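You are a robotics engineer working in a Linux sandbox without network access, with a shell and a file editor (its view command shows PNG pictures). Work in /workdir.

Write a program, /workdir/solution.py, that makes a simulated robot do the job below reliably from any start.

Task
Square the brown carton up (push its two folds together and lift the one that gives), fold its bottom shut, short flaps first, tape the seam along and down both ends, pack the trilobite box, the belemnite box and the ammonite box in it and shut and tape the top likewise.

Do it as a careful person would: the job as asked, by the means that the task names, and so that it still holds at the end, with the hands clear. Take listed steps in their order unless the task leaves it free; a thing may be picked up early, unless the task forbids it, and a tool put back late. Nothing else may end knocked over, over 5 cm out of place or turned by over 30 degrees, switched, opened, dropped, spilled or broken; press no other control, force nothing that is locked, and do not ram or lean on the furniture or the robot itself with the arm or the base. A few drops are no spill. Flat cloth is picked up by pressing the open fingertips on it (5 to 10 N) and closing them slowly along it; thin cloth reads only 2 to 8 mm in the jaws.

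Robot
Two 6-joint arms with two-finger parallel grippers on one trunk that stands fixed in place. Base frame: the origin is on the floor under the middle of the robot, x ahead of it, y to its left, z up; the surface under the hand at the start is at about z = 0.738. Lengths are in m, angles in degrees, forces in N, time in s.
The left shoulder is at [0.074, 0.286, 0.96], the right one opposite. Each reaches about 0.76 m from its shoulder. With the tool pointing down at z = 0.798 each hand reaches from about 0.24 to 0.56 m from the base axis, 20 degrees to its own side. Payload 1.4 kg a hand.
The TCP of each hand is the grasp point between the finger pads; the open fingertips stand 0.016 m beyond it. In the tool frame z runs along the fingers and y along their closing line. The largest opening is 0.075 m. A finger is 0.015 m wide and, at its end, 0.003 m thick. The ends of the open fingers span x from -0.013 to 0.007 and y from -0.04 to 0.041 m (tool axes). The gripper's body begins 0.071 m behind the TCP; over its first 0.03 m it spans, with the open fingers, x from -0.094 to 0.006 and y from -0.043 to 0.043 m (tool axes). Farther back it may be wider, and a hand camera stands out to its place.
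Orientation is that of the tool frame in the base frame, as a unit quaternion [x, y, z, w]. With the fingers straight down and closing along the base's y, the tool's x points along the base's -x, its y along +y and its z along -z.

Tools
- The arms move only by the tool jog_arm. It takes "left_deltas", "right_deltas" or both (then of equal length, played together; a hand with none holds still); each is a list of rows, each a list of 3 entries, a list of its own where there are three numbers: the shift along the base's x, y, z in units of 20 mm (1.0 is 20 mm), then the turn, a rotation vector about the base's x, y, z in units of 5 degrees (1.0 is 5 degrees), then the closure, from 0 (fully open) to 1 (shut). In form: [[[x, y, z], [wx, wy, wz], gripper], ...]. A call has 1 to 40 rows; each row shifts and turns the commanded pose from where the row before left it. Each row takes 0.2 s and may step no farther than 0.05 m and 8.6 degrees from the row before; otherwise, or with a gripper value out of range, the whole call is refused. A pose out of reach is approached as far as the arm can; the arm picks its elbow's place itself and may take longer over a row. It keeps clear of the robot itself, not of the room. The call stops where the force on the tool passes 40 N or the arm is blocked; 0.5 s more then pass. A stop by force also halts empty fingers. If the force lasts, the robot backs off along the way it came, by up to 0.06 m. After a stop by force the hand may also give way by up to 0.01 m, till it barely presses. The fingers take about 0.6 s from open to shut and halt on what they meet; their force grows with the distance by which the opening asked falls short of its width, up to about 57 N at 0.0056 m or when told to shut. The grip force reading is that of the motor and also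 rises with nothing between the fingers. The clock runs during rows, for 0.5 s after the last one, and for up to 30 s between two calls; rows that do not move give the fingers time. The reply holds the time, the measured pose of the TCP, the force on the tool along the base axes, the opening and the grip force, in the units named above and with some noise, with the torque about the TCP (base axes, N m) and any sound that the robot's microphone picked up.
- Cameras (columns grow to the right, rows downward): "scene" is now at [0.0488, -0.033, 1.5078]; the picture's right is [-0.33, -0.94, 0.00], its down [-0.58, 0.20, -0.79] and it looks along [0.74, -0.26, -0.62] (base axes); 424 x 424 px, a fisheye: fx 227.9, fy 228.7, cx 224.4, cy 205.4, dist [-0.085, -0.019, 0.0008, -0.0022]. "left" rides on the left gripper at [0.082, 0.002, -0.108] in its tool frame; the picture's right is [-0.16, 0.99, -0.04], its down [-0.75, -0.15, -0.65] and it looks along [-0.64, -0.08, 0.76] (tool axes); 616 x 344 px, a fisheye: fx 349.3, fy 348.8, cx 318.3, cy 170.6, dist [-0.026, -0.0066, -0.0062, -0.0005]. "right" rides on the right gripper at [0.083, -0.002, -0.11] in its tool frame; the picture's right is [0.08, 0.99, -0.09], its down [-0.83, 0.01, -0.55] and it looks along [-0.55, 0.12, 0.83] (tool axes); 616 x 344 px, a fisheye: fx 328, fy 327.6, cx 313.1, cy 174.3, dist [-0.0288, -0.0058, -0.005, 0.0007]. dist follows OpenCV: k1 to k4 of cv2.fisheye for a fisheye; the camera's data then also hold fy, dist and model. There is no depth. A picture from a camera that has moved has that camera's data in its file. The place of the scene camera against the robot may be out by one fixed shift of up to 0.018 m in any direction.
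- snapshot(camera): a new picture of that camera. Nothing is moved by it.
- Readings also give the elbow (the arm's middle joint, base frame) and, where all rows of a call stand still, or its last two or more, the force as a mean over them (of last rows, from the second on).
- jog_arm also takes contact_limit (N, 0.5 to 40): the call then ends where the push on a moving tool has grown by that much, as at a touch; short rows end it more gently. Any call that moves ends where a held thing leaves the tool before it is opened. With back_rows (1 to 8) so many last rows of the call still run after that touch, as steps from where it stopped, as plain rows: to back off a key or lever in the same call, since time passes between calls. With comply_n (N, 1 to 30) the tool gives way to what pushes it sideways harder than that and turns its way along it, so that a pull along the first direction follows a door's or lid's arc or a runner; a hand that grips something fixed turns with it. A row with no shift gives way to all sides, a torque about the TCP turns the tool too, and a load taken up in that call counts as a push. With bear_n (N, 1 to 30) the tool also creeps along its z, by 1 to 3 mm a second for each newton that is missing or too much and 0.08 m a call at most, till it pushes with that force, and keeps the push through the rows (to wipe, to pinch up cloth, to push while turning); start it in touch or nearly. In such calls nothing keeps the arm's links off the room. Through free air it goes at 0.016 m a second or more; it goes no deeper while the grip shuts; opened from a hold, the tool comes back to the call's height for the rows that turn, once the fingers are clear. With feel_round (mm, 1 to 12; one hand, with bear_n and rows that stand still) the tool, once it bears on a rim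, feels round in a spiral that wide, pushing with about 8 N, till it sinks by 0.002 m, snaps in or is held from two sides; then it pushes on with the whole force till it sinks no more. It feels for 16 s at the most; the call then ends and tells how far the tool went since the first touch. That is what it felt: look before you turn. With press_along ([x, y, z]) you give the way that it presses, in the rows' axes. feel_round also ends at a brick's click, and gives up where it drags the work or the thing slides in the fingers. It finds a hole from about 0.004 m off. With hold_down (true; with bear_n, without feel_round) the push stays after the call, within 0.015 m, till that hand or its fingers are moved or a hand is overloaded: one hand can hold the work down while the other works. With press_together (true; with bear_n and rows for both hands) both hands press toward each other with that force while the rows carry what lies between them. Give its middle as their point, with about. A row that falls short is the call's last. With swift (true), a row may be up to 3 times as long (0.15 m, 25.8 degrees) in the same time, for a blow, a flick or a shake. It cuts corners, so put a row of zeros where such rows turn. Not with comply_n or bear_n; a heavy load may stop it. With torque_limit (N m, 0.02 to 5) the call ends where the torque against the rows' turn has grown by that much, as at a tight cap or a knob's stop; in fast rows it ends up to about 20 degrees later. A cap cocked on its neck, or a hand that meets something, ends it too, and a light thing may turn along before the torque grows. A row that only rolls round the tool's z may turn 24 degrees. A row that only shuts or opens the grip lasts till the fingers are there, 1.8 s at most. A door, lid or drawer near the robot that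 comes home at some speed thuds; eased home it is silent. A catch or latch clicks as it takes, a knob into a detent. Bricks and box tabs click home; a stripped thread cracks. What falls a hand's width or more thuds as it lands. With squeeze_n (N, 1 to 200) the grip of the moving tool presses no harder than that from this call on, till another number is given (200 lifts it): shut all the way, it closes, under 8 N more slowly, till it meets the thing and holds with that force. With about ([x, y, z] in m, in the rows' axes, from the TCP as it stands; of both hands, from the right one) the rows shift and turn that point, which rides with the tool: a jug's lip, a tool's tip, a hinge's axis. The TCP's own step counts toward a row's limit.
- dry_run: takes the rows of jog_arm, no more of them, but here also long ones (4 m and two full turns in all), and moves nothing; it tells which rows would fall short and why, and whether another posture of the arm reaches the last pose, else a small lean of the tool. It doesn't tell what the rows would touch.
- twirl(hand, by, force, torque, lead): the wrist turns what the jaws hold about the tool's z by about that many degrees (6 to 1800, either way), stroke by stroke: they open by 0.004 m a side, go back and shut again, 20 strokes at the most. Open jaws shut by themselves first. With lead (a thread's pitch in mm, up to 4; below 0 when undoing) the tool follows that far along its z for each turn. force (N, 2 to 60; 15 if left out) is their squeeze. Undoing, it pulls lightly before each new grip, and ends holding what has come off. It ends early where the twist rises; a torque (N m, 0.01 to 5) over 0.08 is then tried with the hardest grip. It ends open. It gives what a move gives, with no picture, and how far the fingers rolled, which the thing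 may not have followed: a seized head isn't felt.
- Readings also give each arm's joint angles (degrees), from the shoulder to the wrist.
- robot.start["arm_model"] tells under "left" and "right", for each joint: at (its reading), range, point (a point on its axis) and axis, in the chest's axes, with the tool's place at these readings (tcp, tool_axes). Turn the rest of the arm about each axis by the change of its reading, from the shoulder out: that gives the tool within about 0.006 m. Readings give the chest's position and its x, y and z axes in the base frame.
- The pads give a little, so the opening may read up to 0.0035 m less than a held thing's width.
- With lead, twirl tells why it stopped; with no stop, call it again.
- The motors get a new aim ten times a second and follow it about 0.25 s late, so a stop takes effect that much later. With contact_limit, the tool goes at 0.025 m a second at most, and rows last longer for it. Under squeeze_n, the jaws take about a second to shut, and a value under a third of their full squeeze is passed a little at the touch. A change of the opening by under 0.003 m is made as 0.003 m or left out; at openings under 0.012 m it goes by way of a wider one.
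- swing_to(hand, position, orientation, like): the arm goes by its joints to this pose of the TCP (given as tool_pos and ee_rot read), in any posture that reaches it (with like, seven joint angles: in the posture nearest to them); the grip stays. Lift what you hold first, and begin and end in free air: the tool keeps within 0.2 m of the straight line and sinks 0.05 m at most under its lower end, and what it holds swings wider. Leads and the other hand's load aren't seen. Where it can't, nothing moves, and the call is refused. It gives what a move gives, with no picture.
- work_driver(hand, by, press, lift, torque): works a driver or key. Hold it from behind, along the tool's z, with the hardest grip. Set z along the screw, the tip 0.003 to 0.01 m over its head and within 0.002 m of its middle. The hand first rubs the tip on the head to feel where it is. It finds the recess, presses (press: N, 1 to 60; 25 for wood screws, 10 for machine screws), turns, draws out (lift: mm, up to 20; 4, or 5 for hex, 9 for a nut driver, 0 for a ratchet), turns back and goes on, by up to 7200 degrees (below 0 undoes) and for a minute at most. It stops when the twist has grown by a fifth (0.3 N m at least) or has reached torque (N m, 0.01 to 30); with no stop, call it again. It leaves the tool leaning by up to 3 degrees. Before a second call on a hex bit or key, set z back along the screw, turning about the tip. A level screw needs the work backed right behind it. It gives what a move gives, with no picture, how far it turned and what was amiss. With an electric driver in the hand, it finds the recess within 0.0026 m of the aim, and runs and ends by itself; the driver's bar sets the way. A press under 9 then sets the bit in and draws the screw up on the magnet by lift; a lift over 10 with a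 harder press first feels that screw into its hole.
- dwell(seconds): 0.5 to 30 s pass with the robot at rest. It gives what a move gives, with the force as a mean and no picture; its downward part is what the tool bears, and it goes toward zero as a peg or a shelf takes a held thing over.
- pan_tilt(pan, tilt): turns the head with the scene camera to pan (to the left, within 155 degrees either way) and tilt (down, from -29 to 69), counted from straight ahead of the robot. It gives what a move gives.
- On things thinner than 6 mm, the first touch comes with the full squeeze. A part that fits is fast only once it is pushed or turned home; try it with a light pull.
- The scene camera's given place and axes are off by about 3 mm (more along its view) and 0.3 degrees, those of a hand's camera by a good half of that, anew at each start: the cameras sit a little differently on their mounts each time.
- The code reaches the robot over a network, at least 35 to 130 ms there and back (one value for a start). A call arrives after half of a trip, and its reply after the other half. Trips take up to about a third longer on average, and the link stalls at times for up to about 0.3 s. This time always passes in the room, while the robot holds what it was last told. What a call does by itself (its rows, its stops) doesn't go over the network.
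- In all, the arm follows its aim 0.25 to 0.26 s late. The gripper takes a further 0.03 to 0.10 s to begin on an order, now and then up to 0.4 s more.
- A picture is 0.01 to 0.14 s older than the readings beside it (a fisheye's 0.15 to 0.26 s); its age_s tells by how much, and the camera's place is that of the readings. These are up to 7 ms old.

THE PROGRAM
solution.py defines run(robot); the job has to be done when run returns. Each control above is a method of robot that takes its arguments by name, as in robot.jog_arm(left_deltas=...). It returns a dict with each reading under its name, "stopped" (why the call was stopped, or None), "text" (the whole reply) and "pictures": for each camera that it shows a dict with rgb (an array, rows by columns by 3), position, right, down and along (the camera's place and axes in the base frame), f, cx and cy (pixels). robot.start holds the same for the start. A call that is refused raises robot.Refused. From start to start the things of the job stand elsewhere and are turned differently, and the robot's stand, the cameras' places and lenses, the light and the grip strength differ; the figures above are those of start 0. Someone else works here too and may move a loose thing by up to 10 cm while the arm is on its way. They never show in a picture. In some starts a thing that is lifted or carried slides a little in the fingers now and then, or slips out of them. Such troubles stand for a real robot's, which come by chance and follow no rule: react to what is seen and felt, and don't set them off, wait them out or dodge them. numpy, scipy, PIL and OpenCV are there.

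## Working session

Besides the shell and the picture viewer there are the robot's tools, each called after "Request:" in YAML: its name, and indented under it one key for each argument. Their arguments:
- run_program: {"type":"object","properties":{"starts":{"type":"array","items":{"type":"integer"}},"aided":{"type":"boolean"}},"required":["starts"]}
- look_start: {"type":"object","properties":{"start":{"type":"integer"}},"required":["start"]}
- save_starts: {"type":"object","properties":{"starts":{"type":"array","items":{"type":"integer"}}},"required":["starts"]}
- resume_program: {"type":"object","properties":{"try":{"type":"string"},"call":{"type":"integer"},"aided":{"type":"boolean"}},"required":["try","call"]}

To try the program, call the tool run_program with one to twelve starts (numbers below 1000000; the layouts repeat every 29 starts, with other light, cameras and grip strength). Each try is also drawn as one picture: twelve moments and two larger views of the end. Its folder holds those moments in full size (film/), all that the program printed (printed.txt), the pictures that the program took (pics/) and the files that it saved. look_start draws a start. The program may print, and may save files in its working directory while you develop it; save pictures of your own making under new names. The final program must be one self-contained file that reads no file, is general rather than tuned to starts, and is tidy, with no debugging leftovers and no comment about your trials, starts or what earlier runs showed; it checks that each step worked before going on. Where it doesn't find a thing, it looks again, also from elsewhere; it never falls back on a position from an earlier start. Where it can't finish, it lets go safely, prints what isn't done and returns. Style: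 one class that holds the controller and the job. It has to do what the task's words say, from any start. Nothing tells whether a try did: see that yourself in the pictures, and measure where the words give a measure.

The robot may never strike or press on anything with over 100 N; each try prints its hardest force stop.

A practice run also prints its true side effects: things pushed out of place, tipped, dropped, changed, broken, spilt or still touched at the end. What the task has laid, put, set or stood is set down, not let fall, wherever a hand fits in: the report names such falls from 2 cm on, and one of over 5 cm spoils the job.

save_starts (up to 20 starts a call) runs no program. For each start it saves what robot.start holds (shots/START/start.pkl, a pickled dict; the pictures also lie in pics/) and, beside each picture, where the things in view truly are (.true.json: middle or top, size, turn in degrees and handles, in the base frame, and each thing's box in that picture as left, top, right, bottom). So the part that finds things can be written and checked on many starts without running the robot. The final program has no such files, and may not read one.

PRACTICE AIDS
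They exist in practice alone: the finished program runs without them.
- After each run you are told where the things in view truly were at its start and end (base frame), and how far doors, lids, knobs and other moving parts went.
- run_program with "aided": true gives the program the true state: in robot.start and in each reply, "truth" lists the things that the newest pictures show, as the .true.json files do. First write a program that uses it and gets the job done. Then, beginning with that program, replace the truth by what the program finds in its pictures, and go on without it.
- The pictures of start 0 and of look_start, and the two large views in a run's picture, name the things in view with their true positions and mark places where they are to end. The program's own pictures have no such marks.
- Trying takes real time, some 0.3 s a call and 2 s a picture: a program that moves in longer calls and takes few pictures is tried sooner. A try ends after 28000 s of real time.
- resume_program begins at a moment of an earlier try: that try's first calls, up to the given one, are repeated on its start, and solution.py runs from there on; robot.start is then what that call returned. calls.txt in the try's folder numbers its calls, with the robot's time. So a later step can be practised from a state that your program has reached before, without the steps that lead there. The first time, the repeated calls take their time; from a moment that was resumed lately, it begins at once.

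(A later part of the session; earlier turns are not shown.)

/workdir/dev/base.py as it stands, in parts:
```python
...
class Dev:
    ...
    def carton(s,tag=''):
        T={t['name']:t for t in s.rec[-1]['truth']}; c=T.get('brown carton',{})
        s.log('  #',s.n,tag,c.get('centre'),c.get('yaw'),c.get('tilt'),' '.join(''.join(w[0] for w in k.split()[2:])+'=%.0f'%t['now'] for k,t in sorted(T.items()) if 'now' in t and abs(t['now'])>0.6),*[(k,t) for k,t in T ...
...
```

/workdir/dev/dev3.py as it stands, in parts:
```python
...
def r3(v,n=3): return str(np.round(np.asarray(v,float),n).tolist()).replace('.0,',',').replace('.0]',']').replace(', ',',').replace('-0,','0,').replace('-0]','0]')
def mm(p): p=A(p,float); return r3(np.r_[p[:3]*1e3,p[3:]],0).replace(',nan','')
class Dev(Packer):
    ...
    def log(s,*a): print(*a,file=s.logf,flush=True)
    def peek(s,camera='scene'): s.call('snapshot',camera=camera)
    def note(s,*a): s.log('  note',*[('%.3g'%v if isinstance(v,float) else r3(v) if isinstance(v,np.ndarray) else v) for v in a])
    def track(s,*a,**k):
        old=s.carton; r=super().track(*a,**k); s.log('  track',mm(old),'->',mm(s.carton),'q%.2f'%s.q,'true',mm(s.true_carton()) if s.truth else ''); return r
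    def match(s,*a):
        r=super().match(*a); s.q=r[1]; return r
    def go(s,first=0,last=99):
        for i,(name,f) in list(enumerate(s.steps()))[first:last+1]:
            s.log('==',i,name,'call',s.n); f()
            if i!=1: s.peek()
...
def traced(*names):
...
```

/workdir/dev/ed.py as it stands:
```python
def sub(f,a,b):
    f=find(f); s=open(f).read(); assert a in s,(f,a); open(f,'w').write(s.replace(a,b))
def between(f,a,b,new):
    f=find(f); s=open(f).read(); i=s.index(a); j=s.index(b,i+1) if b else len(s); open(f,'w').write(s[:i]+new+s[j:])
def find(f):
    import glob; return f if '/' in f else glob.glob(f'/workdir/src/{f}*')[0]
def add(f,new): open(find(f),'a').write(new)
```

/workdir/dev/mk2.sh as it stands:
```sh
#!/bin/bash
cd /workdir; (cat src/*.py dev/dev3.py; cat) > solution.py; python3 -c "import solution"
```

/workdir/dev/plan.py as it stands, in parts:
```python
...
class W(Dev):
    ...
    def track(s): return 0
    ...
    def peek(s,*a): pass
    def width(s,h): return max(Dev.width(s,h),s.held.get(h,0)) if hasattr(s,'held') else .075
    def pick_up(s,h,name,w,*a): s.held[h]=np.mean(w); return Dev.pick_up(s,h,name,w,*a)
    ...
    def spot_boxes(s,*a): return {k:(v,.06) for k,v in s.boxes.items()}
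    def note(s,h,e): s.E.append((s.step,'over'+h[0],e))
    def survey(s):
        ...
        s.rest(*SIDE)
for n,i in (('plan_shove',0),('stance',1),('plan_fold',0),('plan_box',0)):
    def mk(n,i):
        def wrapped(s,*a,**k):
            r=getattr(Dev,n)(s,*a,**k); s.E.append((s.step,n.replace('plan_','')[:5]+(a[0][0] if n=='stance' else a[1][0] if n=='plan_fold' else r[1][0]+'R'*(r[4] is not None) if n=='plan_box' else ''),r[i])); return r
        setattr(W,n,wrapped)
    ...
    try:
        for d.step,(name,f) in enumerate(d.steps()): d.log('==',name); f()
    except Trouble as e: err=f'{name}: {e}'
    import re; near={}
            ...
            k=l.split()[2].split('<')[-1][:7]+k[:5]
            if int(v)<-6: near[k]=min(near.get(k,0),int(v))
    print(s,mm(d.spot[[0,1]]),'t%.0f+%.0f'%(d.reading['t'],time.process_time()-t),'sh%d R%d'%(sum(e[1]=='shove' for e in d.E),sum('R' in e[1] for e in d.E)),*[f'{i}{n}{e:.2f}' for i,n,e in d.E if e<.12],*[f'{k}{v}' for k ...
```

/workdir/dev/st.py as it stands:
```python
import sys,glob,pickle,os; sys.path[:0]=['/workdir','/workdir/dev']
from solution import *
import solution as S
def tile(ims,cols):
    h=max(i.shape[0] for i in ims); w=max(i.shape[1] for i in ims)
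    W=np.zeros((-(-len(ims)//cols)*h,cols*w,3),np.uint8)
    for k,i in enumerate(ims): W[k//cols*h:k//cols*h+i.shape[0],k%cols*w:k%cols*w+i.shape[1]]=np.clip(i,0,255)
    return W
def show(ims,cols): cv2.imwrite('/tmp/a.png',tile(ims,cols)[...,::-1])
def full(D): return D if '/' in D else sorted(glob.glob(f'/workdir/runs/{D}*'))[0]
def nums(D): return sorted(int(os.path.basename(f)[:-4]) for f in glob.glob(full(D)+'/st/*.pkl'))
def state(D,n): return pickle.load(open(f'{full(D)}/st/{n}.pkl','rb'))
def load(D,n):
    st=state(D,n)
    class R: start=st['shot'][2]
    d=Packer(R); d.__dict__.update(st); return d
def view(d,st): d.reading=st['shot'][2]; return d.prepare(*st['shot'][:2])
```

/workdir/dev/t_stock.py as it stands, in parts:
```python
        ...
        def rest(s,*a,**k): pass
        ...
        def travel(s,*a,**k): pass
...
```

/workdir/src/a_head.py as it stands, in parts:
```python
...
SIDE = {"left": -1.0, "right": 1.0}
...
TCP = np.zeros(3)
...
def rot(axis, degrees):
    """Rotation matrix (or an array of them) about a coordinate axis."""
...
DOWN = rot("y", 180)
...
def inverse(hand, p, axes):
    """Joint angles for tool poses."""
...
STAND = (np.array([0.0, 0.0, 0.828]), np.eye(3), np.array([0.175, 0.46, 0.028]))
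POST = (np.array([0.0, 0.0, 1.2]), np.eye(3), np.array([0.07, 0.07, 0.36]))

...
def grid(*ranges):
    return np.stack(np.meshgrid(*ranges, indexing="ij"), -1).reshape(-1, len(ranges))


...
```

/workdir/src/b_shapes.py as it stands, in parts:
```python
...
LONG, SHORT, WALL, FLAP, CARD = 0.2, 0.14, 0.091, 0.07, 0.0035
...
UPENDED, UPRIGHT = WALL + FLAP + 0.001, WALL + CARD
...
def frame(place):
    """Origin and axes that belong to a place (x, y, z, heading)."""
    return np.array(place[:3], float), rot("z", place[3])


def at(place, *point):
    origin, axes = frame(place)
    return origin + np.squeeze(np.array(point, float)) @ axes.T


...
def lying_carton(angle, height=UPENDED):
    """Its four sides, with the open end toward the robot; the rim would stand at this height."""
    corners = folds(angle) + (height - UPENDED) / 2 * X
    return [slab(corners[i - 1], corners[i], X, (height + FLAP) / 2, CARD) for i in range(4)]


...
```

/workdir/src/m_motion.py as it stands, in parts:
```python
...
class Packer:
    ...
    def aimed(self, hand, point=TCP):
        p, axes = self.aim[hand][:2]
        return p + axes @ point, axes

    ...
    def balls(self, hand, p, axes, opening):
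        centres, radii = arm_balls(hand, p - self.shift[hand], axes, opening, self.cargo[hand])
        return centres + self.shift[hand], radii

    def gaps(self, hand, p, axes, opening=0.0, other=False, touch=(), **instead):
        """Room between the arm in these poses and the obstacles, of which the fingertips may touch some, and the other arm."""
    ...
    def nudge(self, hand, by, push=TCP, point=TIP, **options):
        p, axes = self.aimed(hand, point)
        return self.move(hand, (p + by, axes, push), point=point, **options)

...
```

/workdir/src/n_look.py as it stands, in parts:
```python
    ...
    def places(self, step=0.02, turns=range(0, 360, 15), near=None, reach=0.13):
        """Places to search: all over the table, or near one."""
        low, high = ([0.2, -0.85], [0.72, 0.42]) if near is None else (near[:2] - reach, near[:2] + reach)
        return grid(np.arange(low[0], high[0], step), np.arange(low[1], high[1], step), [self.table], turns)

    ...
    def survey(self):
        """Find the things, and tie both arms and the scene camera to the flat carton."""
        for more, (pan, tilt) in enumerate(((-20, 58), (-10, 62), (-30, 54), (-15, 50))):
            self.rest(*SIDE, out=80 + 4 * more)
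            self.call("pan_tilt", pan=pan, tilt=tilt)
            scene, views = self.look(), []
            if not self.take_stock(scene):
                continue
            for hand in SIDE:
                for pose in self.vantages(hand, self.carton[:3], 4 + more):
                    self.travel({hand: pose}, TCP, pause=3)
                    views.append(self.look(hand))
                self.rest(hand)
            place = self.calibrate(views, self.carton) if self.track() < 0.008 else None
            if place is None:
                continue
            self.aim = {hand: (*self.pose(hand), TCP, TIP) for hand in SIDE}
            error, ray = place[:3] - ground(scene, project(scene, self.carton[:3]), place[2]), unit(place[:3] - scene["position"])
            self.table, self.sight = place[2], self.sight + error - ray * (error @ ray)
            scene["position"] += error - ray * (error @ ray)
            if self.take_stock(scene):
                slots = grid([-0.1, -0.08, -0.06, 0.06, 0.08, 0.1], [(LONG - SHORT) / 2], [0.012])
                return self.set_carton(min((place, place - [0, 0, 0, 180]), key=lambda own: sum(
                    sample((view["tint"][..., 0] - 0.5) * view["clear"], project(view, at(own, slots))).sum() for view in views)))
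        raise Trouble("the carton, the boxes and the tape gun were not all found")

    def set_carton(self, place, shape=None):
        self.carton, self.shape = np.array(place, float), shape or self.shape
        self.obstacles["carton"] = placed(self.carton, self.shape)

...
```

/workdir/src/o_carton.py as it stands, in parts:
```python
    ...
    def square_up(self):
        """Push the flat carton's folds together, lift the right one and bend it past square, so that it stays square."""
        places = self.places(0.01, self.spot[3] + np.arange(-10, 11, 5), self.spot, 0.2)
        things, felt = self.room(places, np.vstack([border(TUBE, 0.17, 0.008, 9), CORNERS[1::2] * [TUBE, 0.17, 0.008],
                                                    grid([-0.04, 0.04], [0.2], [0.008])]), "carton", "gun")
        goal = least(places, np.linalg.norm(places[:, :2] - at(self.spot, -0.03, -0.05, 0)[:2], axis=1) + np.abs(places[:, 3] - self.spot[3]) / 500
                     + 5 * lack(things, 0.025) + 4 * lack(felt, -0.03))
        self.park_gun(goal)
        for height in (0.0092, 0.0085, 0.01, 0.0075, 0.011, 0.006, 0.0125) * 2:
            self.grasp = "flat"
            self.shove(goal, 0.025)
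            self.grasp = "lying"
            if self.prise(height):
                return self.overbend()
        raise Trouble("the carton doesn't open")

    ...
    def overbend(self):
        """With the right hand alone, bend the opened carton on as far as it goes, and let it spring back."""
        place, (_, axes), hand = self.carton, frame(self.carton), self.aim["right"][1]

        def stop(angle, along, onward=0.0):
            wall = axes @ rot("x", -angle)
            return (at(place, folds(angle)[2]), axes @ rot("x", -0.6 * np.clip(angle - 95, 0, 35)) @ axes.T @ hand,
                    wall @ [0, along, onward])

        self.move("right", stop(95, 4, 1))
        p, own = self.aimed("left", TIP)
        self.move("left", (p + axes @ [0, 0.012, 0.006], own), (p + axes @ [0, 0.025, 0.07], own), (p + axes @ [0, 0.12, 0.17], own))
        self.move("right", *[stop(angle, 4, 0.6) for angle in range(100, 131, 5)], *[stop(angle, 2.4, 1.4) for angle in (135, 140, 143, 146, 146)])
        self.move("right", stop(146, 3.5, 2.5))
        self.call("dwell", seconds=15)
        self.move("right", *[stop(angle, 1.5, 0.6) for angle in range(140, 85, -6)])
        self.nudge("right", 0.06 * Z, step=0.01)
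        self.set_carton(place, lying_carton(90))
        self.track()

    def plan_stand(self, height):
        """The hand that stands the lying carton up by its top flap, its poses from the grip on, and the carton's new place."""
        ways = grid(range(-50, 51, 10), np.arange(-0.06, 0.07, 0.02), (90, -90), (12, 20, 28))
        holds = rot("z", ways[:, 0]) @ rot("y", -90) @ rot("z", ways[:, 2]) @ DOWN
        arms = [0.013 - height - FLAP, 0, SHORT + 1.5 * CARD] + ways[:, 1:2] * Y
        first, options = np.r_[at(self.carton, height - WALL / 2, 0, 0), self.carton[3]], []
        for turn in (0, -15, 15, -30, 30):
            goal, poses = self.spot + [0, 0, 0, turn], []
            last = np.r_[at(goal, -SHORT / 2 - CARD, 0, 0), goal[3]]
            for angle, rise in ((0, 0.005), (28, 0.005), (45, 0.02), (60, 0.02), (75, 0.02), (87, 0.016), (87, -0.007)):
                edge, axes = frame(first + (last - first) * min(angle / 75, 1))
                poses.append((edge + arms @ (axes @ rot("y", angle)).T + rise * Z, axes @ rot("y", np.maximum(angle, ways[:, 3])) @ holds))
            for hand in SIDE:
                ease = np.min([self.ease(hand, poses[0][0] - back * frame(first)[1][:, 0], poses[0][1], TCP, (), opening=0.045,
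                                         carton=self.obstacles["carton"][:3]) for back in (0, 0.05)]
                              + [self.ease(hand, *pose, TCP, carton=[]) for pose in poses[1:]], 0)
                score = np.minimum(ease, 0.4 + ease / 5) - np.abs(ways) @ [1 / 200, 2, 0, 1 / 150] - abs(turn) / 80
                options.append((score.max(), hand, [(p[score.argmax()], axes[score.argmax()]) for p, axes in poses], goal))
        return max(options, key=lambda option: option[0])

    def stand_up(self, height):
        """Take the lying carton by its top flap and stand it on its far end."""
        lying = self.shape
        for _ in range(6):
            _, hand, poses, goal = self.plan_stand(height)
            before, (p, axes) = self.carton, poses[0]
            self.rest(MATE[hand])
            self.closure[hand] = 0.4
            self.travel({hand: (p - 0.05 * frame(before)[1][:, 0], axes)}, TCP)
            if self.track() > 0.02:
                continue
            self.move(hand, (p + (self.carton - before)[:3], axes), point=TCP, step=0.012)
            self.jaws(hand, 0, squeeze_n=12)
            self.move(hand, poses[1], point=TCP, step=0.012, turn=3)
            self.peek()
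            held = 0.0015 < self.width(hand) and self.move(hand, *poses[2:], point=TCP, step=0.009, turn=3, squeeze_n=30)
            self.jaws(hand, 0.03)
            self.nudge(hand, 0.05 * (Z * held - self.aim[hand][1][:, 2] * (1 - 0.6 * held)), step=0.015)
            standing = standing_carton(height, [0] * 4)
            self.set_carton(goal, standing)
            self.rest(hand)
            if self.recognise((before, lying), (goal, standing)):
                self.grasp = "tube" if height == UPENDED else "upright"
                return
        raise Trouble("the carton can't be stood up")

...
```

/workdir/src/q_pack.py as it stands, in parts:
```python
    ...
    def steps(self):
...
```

Request:
resume_program:
  try: "060_start17"
  call: 94
  aided: true

```text
start 17: the program crashed; ended at 201 s after 7 calls; force stops 0; side effects: none; picture: runs/067_start17/film.png
truly, at the start (base frame, m): brown carton middle [0.4, -0.171, 0.749], turned -100.0 degrees; trilobite box middle [0.297, 0.035, 0.773], turned 91.0 degrees; brown carton inside top [0.361, -0.163, 0.821], turned -100.0 degrees; belemnite box middle [0.461, 0.043, 0.773], turned -99.0 degrees; ammonite box middle [0.377, 0.035, 0.773], turned 169.0 degrees; brown carton front bottom flap middle [0.32, -0.156, 0.749], turned to 0.0 degrees (shut 90.0, open 0.0); brown carton left bottom flap middle [0.329, -0.127, 0.755], turned to 0.0 degrees (shut 90.0, open 0.0); brown carton back bottom flap middle [0.295, -0.294, 0.758], turned to 0.0 degrees (shut 90.0, open 0.0); brown carton left wall middle [0.405, -0.141, 0.755], turned to 2.0 degrees (shut 90.0, open 0.0); brown carton back wall middle [0.375, -0.308, 0.758], turned to 178.0 degrees (shut 90.0, open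 0.0); brown carton front top flap middle [0.48, -0.185, 0.749], turned to 0.0 degrees (shut 90.0, open 0.0); brown carton left top flap middle [0.481, -0.155, 0.755], turned to 0.0 degrees (shut 90.0, open 0.0); brown carton back top flap middle [0.455, -0.323, 0.758], turned to 0.0 degrees (shut 90.0, open 0.0); loan board middle [0.377, 0.035, 0.753], turned 90.0 degrees; carton leaflet middle [0.721, -0.25, 0.88], turned -82.0 degrees; red tape gun middle [0.407, -0.552, 0.776], turned -6.0 degrees
truly, at the end (base frame, m): brown carton middle [0.396, -0.188, 0.749], turned -86.0 degrees; trilobite box middle [0.297, 0.035, 0.773], turned 91.0 degrees; belemnite box middle [0.461, 0.043, 0.773], turned -99.0 degrees; ammonite box middle [0.377, 0.035, 0.773], turned 169.0 degrees; brown carton back bottom flap middle [0.314, -0.188, 0.893], turned to 0.0 degrees (shut 90.0, open 0.0); brown carton right bottom flap middle [0.326, -0.292, 0.821], turned to -0.0 degrees (shut 90.0, open 0.0); brown carton back wall middle [0.395, -0.182, 0.893], turned to 87.8 degrees (shut 90.0, open 0.0); brown carton right wall middle [0.403, -0.287, 0.821], turned to 92.2 degrees (shut 90.0, open 0.0); brown carton left bottom flap middle [0.311, -0.089, 0.821], turned to 0.0 degrees (shut 90.0, open 0.0); brown carton front bottom flap middle [0.314, -0.194, 0.749], turned to 0.1 degrees (shut 90.0, open 0.0); brown carton back top flap middle [0.476, -0.176, 0.893], turned to 0.0 degrees (shut 90.0, open 0.0); brown carton left wall middle [0.388, -0.083, 0.821], turned to 92.2 degrees (shut 90.0, open 0.0); brown carton left top flap middle [0.465, -0.078, 0.821], turned to 1.2 degrees (shut 90.0, open 0.0); brown carton front top flap middle [0.477, -0.182, 0.749], turned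 to 0.0 degrees (shut 90.0, open 0.0); loan board middle [0.377, 0.035, 0.753], turned 90.0 degrees
truly, parts that move: brown carton front bottom flap turns from 90 (shut) to 0 (open) degrees: 0 at the start, 0 to 0.1 on the way, 0.1 at the end; brown carton left bottom flap turns from 90 (shut) to 0 (open) degrees: 0 at the start, 0 to 0 on the way, 0 at the end; brown carton back bottom flap turns from 90 (shut) to 0 (open) degrees: 0 at the start, 0 to 0 on the way, 0 at the end; brown carton left wall turns from 90 (shut) to 0 (open) degrees: 2 at the start, 2 to 92.2 on the way, 92.2 at the end; brown carton back wall turns from 90 (shut) to 0 (open) degrees: 178 at the start, 87.8 to 178 on the way, 87.8 at the end; brown carton front top flap turns from 90 (shut) to 0 (open) degrees: 0 at the start, 0 to 0 on the way, 0 at the end; brown carton left top flap turns from 90 (shut) to 0 (open) degrees: 0 at the start, 0 to 1.2 on the way, 1.2 at the end; brown carton back top flap turns from 90 (shut) to 0 (open) degrees: 0 at the start, 0 to 0 on the way, 0 at the end
Traceback (most recent call last):
  File "solution.py", line 1610, in run
    d=Dev(robot,'060',94); d.set_carton(d.carton,lying_carton(90)); d.sweep({h:[(d.aimed(h,TIP)[0]+.12*Z,d.aim[h][1])] for h in SIDE}); d.track(); d.go(3,4)
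                                                                                                                                                   ~~~~^^^^^
  File "solution.py", line 1548, in go
    s.log('==',i,name,'call',s.n); f()
                                   ~^^
  File "solution.py", line 1516, in <lambda>
    ("turning its bottom up", lambda: self.stand_up(UPENDED)),
                                      ~~~~~~~~~~~~~^^^^^^^^^
  File "solution.py", line 1124, in stand_up
    self.travel({hand: (p - 0.05 * frame(before)[1][:, 0], axes)}, TCP)
    ~~~~~~~~~~~^^^^^^^^^^^^^^^^^^^^^^^^^^^^^^^^^^^^^^^^^^^^^^^^^^^^^^^^
  File "solution.py", line 663, in travel
    raise Trouble("the arm's way is blocked")
<run_path>.Trouble: the arm's way is blocked
```

```bash
cd /workdir && dev/lg | cut -c1-150
```

```text
95 t189 l [364,-42,978] e[3,-4,13] | r [373,-330,971] e[5,-5,6] 
 # 96 scene track 
 track [400,-169,746,1] -> [401,-187,746,3] q0.97 true [396,-185,821,4,0]
== 3 turning its bottom up call 96
! plan_stand (-0.0452 right (([302,-252,897] z[0.84,-0.45,-0.3]x[-0.42,-0.89,0.17]) ([349,-281,983] z[0.84,-0.37,-0.41]x[-0.29,-0.93,0.23]) ([392,-284
97 t193 travel<rest l [283,456,990] e[2,1,0] 
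98 t198 travel<stand_up r [238,-296,916] e[-29,-36,25] w45 right hand out of reach,:row 20 (row 20: the arm would meet the robot's body; short b
99 t199 travel<stand_up r [241,-295,955] e[3,0,-1] w45 
100 t200 travel<stand_up r [258,-281,947] e[-9,-21,56] w45 right hand out of reach,:row 4 (row 4: the arm would meet the robot's body; short by 
101 t201 travel<stand_up r [261,-278,984] e[2,2,-3] w45 
    raise Trouble("the arm's way is blocked")
<run_path>.Trouble: the arm's way is blocked
```

```bash
cd /workdir && grep -h "meet the robot" runs/*/log.txt | grep -oE "[lr] \[[^]]*\]|q\[[^]]*\]" | paste -sd' ' | cut -c1-600; cat > /tmp/t1.py <<'EOF'
from st import *
d=load('067',96)
s,h,P,g=d.plan_stand(UPENDED); p,R=P[0]
for b in (0,.05):
    q=inverse(h,p-b*X,R); print(r3(q,0),{k:round(float(v[0]),3) for k,v in d.gaps(h,(p-b*X)[None],R[None],.045).items()}); c,r=d.balls(h,p-b*X,R,0); print([mm(x) for x in c[-6:]])
EOF
dev/py /tmp/t1.py; grep -h "meet" runs/067*/calls.txt | cut -c1-400 | head -n 2; ls runs/067*/film | head -n 20
```

```text
l [284,-100,772] q[55,32,127,-20,83,82] r [432,-435,773] q[-28,61,62,74,64,-53] l [285,-102,773] q[55,32,127,-21,83,82] r [429,-434,758] q[-28,63,62,73,64,-53] l [285,-102,773] q[55,32,127,-21,83,82] r [430,-432,753] q[-27,63,62,72,64,-53] l [285,-102,773] q[55,32,127,-21,83,82] r [423,-418,749] q[-27,63,65,72,62,-53] l [285,-102,773] q[55,32,127,-21,83,82] r [410,-402,751] q[-26,63,67,73,60,-52] l [287,-105,773] q[55,32,127,-22,83,82] r [399,-394,757] q[-26,62,69,75,60,-51] l [287,-105,772] q[55,32,127,-22,83,82] r [396,-392,760] q[-26,62,69,76,60,-51] l [287,-105,772] q[55,32,127,-22,83,82] 
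[61,5,156,-7,159,-35] {'stand': 0.05, 'carton': 0.01, 'belemnite': 0.225, 'ammonite': 0.167, 'trilobite': 0.127, 'table': 0.121, 'board': 0.132, 'leaflet': 0.37, 'gun': 0.407}
['[189,-66,965]', '[152,-139,1015]', '[137,-169,1068]', '[122,-199,1121]', '[106,-229,1175]', '[91,-259,1228]']
[74,8,150,33,161,4] {'stand': 0.014, 'carton': 0.056, 'belemnite': 0.266, 'ammonite': 0.197, 'trilobite': 0.146, 'table': 0.121, 'board': 0.142, 'leaflet': 0.417, 'gun': 0.44}
['[126,-61,925]', '[119,-92,1015]', '[111,-126,1067]', '[103,-160,1120]', '[96,-194,1172]', '[88,-228,1224]']
00_187s.png
01_187s.png
02_187s.png
03_187s.png
04_187s.png
05_189s.png
06_189s.png
07_199s.png
08_199s.png
09_199s.png
10_201s.png
11_201s.png
```

```bash
cd /workdir && cat > /tmp/e.py <<'EOF'
from ed import *
sub('a','np.array([0.07, 0.07, 0.36])','np.array([0.105, 0.1, 0.36])')
sub('o','at(self.spot, -0.03, -0.05, 0)','at(self.spot, 0.01, -0.04, 0)')
P='/workdir/dev/plan.py'
sub(P,"    def note(s,h,e): s.E.append((s.step,'over'+h[0],e))","""    def note(s,*a):
        if isinstance(a[0],str) and a[0] in SIDE: s.E.append((s.step,'over'+a[0][0],a[1]))
    def pose(s,h,point=TCP): return s.aimed(h,point) if h in s.aim else Dev.pose(s,h,point)
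    def recognise(s,*g): s.set_carton(*g[-1]); return len(g)-1""")
sub(P,"return max(Dev.width(s,h),s.held.get(h,0))","return max(Dev.width(s,h),s.held.get(h,0),.002)")
sub(P,"('plan_box',0))","('plan_box',0),('plan_stand',0))")
sub(P,"if n=='plan_box' else '')","if n=='plan_box' else r[1][0] if n=='plan_stand' else '')")
sub(P,"if e<.12]","if e<.12 and 'box' not in n or 'stand' in n]")
sub(P,"enumerate(d.steps()): d.log('==',name); f()","enumerate(d.steps()):\n            if not any(w in name for w in os.environ.get('SKIP','').split()): d.log('==',name); f()")
EOF
dev/py /tmp/e.py; dev/re; export SKIP="packing taping folding back"; (dev/py dev/plan.py $(seq 0 2 28) > /tmp/p0.txt 2>&1 &  dev/py dev/plan.py $(seq 1 2 28) > /tmp/p1.txt 2>&1; wait); sort -n /tmp/p0.txt /tmp/p1.txt | cut -c1-170
```

```text
0 [470,-340] t137+3 sh2 R0 2stancr-2.35 3standr-0.19 7standr0.14 pick_upr:gun-18 flankr:MAR-14 priser:MAR-9 priser:gun-76 stand_ur:MAR-11 lay_dowr:MAR-14 restr:MAR-10 
1 [420,-120] t121+3 sh1 R0 3standr-0.42 7standr0.38 pick_upr:gun-18 stand_ur:MAR-24 restr:MAR-22 
2 [440,-120] t119+3 sh1 R0 3standr-0.06 7standr0.27 pick_upr:gun-18 stand_ur:MAR-7 restr:MAR-7 
3 [470,-200] t135+3 sh2 R0 3standr-0.15 7standr0.11 pick_upr:gun-18 flankr:MAR-14 
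4 [470,-210] t134+3 sh2 R0 3standr-0.14 7standr0.10 take_gur:MAR-14 park_gur:MAR-14 pick_upr:MAR-14 pick_upr:gun-18 put_gunr:MAR-11 flankr:MAR-14 stand_ur:MAR-12 restr:MA
5 [390,-200] t118+3 sh1 R0 3standr-0.15 7standr0.11 pick_upr:gun-18 
6 [390,-260] t118+2 sh1 R0 3standr-0.43 7standr0.07 pick_upr:gun-18 stand_ur:MAR-13 restr:MAR-11 
7 [450,-160] t131+3 sh2 R0 3standr-0.20 7standr0.25 pick_upr:gun-18 stand_ur:MAR-9 restr:MAR-8 
8 [440,-120] t120+3 sh1 R0 3standr-0.28 7standr0.27 pick_upr:gun-18 stand_ur:MAR-14 restr:MAR-12 
9 [430,-200] t120+3 sh1 R0 3standr-0.14 7standr0.22 pick_upr:gun-18 
10 [470,-210] t134+3 sh2 R0 3standr-0.17 7standr0.10 pick_upr:gun-18 flankr:MAR-14 
11 [440,-120] t121+3 sh1 R0 3standr-0.09 7standr0.25 pick_upr:gun-18 stand_ur:MAR-14 restr:MAR-11 
12 [470,-280] t124+2 sh1 R0 3standr-0.18 7standr0.33 take_gur:MAR-14 pick_upr:gun-18 
13 [440,-120] t120+3 sh1 R0 3standr-0.21 7standr0.25 pick_upr:gun-18 stand_ur:MAR-14 restr:MAR-11 
15 [450,-270] t125+2 sh1 R0 3standr-0.20 7standr0.33 pick_upr:gun-18 
16 [370,-190] t120+3 sh1 R0 3standr-0.78 7standr0.12 pick_upr:gun-18 stand_ur:sta-27 
17 [440,-190] t131+3 sh2 R0 3standr-0.19 7standr0.16 pick_upr:gun-18 
18 [470,-120] t131+3 sh2 R0 3standr-0.08 7standr0.10 pick_upr:gun-18 square_r:MAR-8 stand_ur:MAR-14 
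19 [400,-150] t131+3 sh2 R0 3standr-0.27 7standr0.28 pick_upr:gun-18 
21 [470,-250] t122+2 sh1 R0 3standr-0.19 7standr0.27 pick_upr:gun-18 lay_dowr:MAR-14 restr:MAR-10 
22 [470,-290] t126+3 sh1 R0 3standr-0.18 7standr0.31 take_gur:MAR-14 park_gur:MAR-14 pick_upr:MAR-14 pick_upr:gun-18 put_gunr:MAR-11 
23 [450,-130] t130+3 sh2 R0 3standr-0.35 7standr0.22 pick_upr:gun-18 stand_ur:MAR-14 restr:MAR-11 
24 [440,-120] t119+3 sh1 R0 3standr-0.19 7standr0.27 pick_upr:gun-18 stand_ur:MAR-14 restr:MAR-11 
25 [430,-190] t131+3 sh2 R0 3standr-0.14 7standr0.27 pick_upr:gun-18 
26 [470,-200] t134+3 sh2 R0 3standr-0.15 7standr0.11 pick_upr:gun-18 flankr:MAR-14 
27 [440,-130] t121+3 sh1 R0 3standr-0.19 7standr0.31 pick_upr:gun-18 stand_ur:MAR-14 restr:MAR-12 
28 [440,-120] t120+3 sh1 R0 3standr-0.21 7standr0.26 pick_upr:gun-18 stand_ur:MAR-14 restr:MAR-12 
```

```bash
cd /workdir && cat > /tmp/t1.py <<'EOF'
from st import *
d=load('067',96)
for k in list(d.obstacles):
    if k not in('stand','table'): del d.obstacles[k]
self=d; height=UPENDED
ways = grid(range(-60, 61, 10), np.arange(-0.06, 0.07, 0.02), (90, -90), (12, 20, 28))
holds = rot("z", ways[:, 0]) @ rot("y", -90) @ rot("z", ways[:, 2]) @ DOWN
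arms = [0.013 - height - FLAP, 0, SHORT + 1.5 * CARD] + ways[:, 1:2] * Y
for spot in ([.37,-.19],[.39,-.26],[.41,-.12],[.44,-.12],[.44,-.2],[.47,-.2],[.47,-.28],[.47,-.34]):
  out=[]
  for sy in (5,-15,-30):
    d.spot=np.r_[spot,d.table,5]; d.set_carton(d.spot+[.01,.03,0,sy-5]); first=np.r_[at(self.carton, height - WALL / 2, 0, 0), self.carton[3]]
    for hand in SIDE:
      options=[]
      for turn in (0, -15, 15, -30, 30):
        goal, poses = self.spot + [0, 0, 0, turn], []
        last = np.r_[at(goal, -SHORT / 2 - CARD, 0, 0), goal[3]]
        for angle, rise in ((0, 0.005), (28, 0.005), (45, 0.02), (60, 0.02), (75, 0.02), (87, 0.016), (87, 0.04)):
            edge, axes = frame(first + (last - first) * min(angle / 75, 1))
            poses.append((edge + arms @ (axes @ rot("y", angle)).T + rise * Z, axes @ rot("y", np.maximum(angle, ways[:, 3])) @ holds))
        ease = np.min([self.ease(hand, poses[0][0] - back * frame(first)[1][:, 0], poses[0][1], TCP, (), opening=0.04, carton=self.obstacles["carton"][:3]) for back in (0, 0.045)]
                              + [self.ease(hand, *pose, TCP, carton=[]) for pose in poses[1:]], 0)
        score = np.minimum(ease, 0.4 + ease / 5) - np.abs(ways) @ [1 / 600, 1, 0, 1 / 400] - abs(turn) / 150; k=score.argmax()
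        options.append((score[k],ease[k],turn,int(ways[k,0])))
      out.append(hand[0]+'%5.2f %3d %3d'%max(options)[1:])
    out.append('|')
  print(spot,*out)
EOF
dev/py /tmp/t1.py
```

```text
[0.37, -0.19] l-0.61   0 -60 r 0.52  15 -30 | l 1.00   0 -60 r 0.49  15 -20 | l 1.00   0 -60 r 0.44   0  20 |
[0.39, -0.26] l-0.47   0 -60 r 0.70  15 -40 | l 0.73   0 -60 r 0.80  15 -30 | l 1.00  15 -60 r 0.67  15 -20 |
[0.41, -0.12] l 1.00   0 -60 r 0.43 -15  20 | l 0.73   0 -50 r 0.49   0  30 | l 1.00   0 -60 r 0.58   0  40 |
[0.44, -0.12] l 1.00   0 -60 r 0.43 -15  30 | l 1.00   0 -60 r 0.88 -15  30 | l 1.00   0 -60 r 0.60   0  50 |
[0.44, -0.2] l 0.70   0 -60 r 0.96  30 -30 | l 1.00  15 -60 r 0.69 -15  30 | l 1.00  15 -60 r 0.60 -15  30 |
[0.47, -0.2] l 1.00  15 -60 r 0.74  30 -30 | l 1.00  15 -60 r 0.74  30 -30 | l 0.97  15 -60 r 1.00 -30  30 |
[0.47, -0.28] l 0.73  30 -60 r 0.85  15 -50 | l 0.73  30 -60 r 0.63  15 -30 | l 0.73  30 -60 r 0.63  15 -30 |
[0.47, -0.34] l-5.92   0   0 r 0.90 -30  40 | l-5.92   0   0 r 0.56   0 -40 | l-5.92   0   0 r 0.57   0 -40 |
```

```bash
cd /workdir && cat > /tmp/e.py <<'EOF'
from ed import *
sub('o','grid(range(-50, 51, 10), np.arange(-0.06','grid(range(-60, 61, 10), np.arange(-0.06')
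sub('o','(87, 0.016), (87, -0.007)):','(87, 0.016), (87, -0.007), (87, 0.045)):')
sub('o','[1 / 200, 2, 0, 1 / 150] - abs(turn) / 80','[1 / 500, 1.5, 0, 1 / 300] - abs(turn) / 120')
sub('o','''opening=0.045,
                                         carton=self.obstacles["carton"][:3]) for back in (0, 0.05)]''','''opening=0.04,
                                         carton=self.obstacles["carton"][:3]) for back in (0, 0.045)]''')
sub('o','''self.closure[hand] = 0.4
            self.travel({hand: (p - 0.05 *''','''self.closure[hand] = 0.45
            self.travel({hand: (p - 0.045 *''')
sub('o','*poses[2:], point=TCP','*poses[2:-1], point=TCP')
sub('o','''self.nudge(hand, 0.05 * (Z * held - self.aim[hand][1][:, 2] * (1 - 0.6 * held)), step=0.015)''','''self.nudge(hand, 0.052 * Z if held else -0.03 * frame(before)[1][:, 0], step=0.015)''')
sub('o','self.places(0.01, self.spot[3] + np.arange(-10, 11, 5), self.spot, 0.2)','self.places(0.01, range(-25, 11, 5), self.spot, 0.2)')
sub('o','np.abs(places[:, 3] - self.spot[3]) / 500','np.abs(places[:, 3] + 15) / 400')
EOF
dev/py /tmp/e.py; dev/re; sed -i "s/if int(v)<-6:/if int(v)<-6 and k!='pick_upr:gun':/; s/or 'stand' in n\]/or 'stand' in n and e<.15]/" dev/plan.py; cat > dev/all.sh <<'EOF'
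#!/bin/bash
cd /workdir; (dev/py dev/plan.py $(seq 0 2 28) > /tmp/p0.txt 2>&1 &  dev/py dev/plan.py $(seq 1 2 28) > /tmp/p1.txt 2>&1; wait); sort -n /tmp/p0.txt /tmp/p1.txt | cut -c1-${1:-170}
EOF
chmod +x dev/all.sh; SKIP="packing taping folding back" dev/all.sh | awk 'NF>5'
```

```text
0 [470,-340] t29+1 sh1 R0 squaring the carton up: the carton is out of reach
1 [420,-120] t121+3 sh1 R0 stand_ul:MAR-8 
3 [470,-200] t115+3 sh0 R0 square_l:MAR-14 stand_ul:MAR-14 
4 [470,-210] t122+3 sh1 R0 take_gur:MAR-14 park_gur:MAR-14 pick_upr:MAR-14 put_gunr:MAR-11 
5 [390,-200] t119+3 sh1 R0 3standl-0.18 
7 [450,-160] t123+3 sh1 R0 square_l:MAR-14 stand_ul:MAR-14 
8 [440,-120] t121+3 sh1 R0 square_l:MAR-14 stand_ul:MAR-14 
10 [470,-210] t122+3 sh1 R0 square_l:MAR-14 stand_ul:MAR-14 
11 [440,-120] t121+3 sh1 R0 square_l:MAR-14 stand_ul:MAR-14 
12 [470,-280] t129+3 sh1 R0 2stancl0.09 take_gur:MAR-14 
13 [440,-120] t122+3 sh1 R0 square_l:MAR-14 stand_ul:MAR-14 
15 [450,-270] t123+3 sh1 R0 2stancl-0.10 prisel:amm-9 
16 [370,-190] t117+3 sh1 R0 3standr-0.53 
17 [440,-190] t119+3 sh1 R0 square_l:MAR-13 stand_ul:MAR-14 
18 [470,-120] t134+3 sh2 R0 square_l:MAR-14 stand_ul:MAR-14 
21 [470,-250] t122+3 sh1 R0 3standl0.11 lay_dowr:MAR-14 restr:MAR-10 
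22 [470,-290] t130+3 sh1 R0 2stancl-0.17 take_gur:MAR-14 park_gur:MAR-14 pick_upr:MAR-14 put_gunr:MAR-11 prisel:bel-10 
23 [450,-130] t121+3 sh1 R0 square_l:MAR-14 stand_ul:MAR-14 
27 [440,-130] t122+4 sh1 R0 square_l:MAR-14 stand_ul:MAR-14 
28 [440,-120] t122+3 sh1 R0 square_l:MAR-14 stand_ul:MAR-14 
```

```bash
cd /workdir && cat > /tmp/e.py <<'EOF'
from ed import *
sub('o',''', (p + axes @ [0, 0.12, 0.17], own))
''',''')
        self.set_carton(place, lying_carton(90))
        self.rest("left")
''')
sub('o','''        self.set_carton(place, lying_carton(90))
        self.track()

    def plan_stand''','''        self.track()

    def plan_stand''')
EOF
dev/py /tmp/e.py; dev/mk2.sh <<'EOF'
traced('lay_strip','prise')
def run(robot):
    Dev(robot).go(0,5)
EOF
SKIP="packing back" dev/py dev/plan.py 17
```

```text
17 [440,-190] t552+6 sh7 R0 
```

Request:
run_program:
  starts: [17]
  aided: true

```text
start 17: the program ran to its end; ended at 430 s after 215 calls; force stops 1, the hardest at 40 N; side effects: loan board was pushed out of place; picture: runs/068_start17/film.png
truly, at the start (base frame, m): brown carton middle [0.4, -0.171, 0.749], turned -100.0 degrees; trilobite box middle [0.297, 0.035, 0.773], turned 91.0 degrees; brown carton inside top [0.361, -0.163, 0.821], turned -100.0 degrees; belemnite box middle [0.461, 0.043, 0.773], turned -99.0 degrees; ammonite box middle [0.377, 0.035, 0.773], turned 169.0 degrees; brown carton front bottom flap middle [0.32, -0.156, 0.749], turned to 0.0 degrees (shut 90.0, open 0.0); brown carton left bottom flap middle [0.329, -0.127, 0.755], turned to 0.0 degrees (shut 90.0, open 0.0); brown carton back bottom flap middle [0.295, -0.294, 0.758], turned to 0.0 degrees (shut 90.0, open 0.0); brown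 carton left wall middle [0.405, -0.141, 0.755], turned to 2.0 degrees (shut 90.0, open 0.0); brown carton back wall middle [0.375, -0.308, 0.758], turned to 178.0 degrees (shut 90.0, open 0.0); brown carton front top flap middle [0.48, -0.185, 0.749], turned to 0.0 degrees (shut 90.0, open 0.0); brown carton left top flap middle [0.481, -0.155, 0.755], turned to 0.0 degrees (shut 90.0, open 0.0); brown carton back top flap middle [0.455, -0.323, 0.758], turned to 0.0 degrees (shut 90.0, open 0.0); loan board middle [0.377, 0.035, 0.753], turned 90.0 degrees; carton leaflet middle [0.721, -0.25, 0.88], turned -82.0 degrees; red tape gun middle [0.407, -0.552, 0.776], turned -6.0 degrees
truly, at the end (base frame, m): brown carton middle [0.354, -0.203, 0.864], turned -86.0 degrees; trilobite box middle [0.278, 0.086, 0.773], turned 102.0 degrees; brown carton inside top [0.426, -0.198, 0.903], turned -86.0 degrees; belemnite box middle [0.437, 0.123, 0.773], turned -89.0 degrees; ammonite box middle [0.356, 0.1, 0.773], turned 179.0 degrees; red tape gun middle [0.444, -0.618, 0.776], turned 19.0 degrees; polishing cloth middle [0.545, -0.822, 0.775], its own corners [[0.529, -0.808, 0.748], [0.57, -0.914, 0.756], [0.567, -0.762, 0.8], [0.563, -0.703, 0.748]], 19% lying open; loan board middle [0.356, 0.101, 0.753], turned 101.0 degrees; brown carton right top flap middle [0.432, -0.297, 0.786], turned to 1.2 degrees (shut 90.0, open 0.0); brown carton right bottom flap middle [0.429, -0.266, 0.921], turned to 64.1 degrees (shut 90.0, open 0.0)
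truly, parts that move: brown carton front bottom flap turns from 90 (shut) to 0 (open) degrees: 0 at the start, -5.5 to 6 on the way, -1.5 at the end; brown carton left bottom flap turns from 90 (shut) to 0 (open) degrees: 0 at the start, -1.5 to 128.3 on the way, 78.5 at the end; brown carton back bottom flap turns from 90 (shut) to 0 (open) degrees: 0 at the start, -12.5 to 23.3 on the way, 7.1 at the end; brown carton left wall turns from 90 (shut) to 0 (open) degrees: 2 at the start, 2 to 135 on the way, 91.4 at the end; brown carton back wall turns from 90 (shut) to 0 (open) degrees: 178 at the start, 45 to 178 on the way, 88.6 at the end; brown carton front top flap turns from 90 (shut) to 0 (open) degrees: 0 at the start, -9.9 to 3.9 on the way, 0.2 at the end; brown carton left top flap turns from 90 (shut) to 0 (open) degrees: 0 at the start, 0 to 9.2 on the way, 1.1 at the end; brown carton back top flap turns from 90 (shut) to 0 (open) degrees: 0 at the start, -6.8 to 9.7 on the way, 1.9 at the end
```

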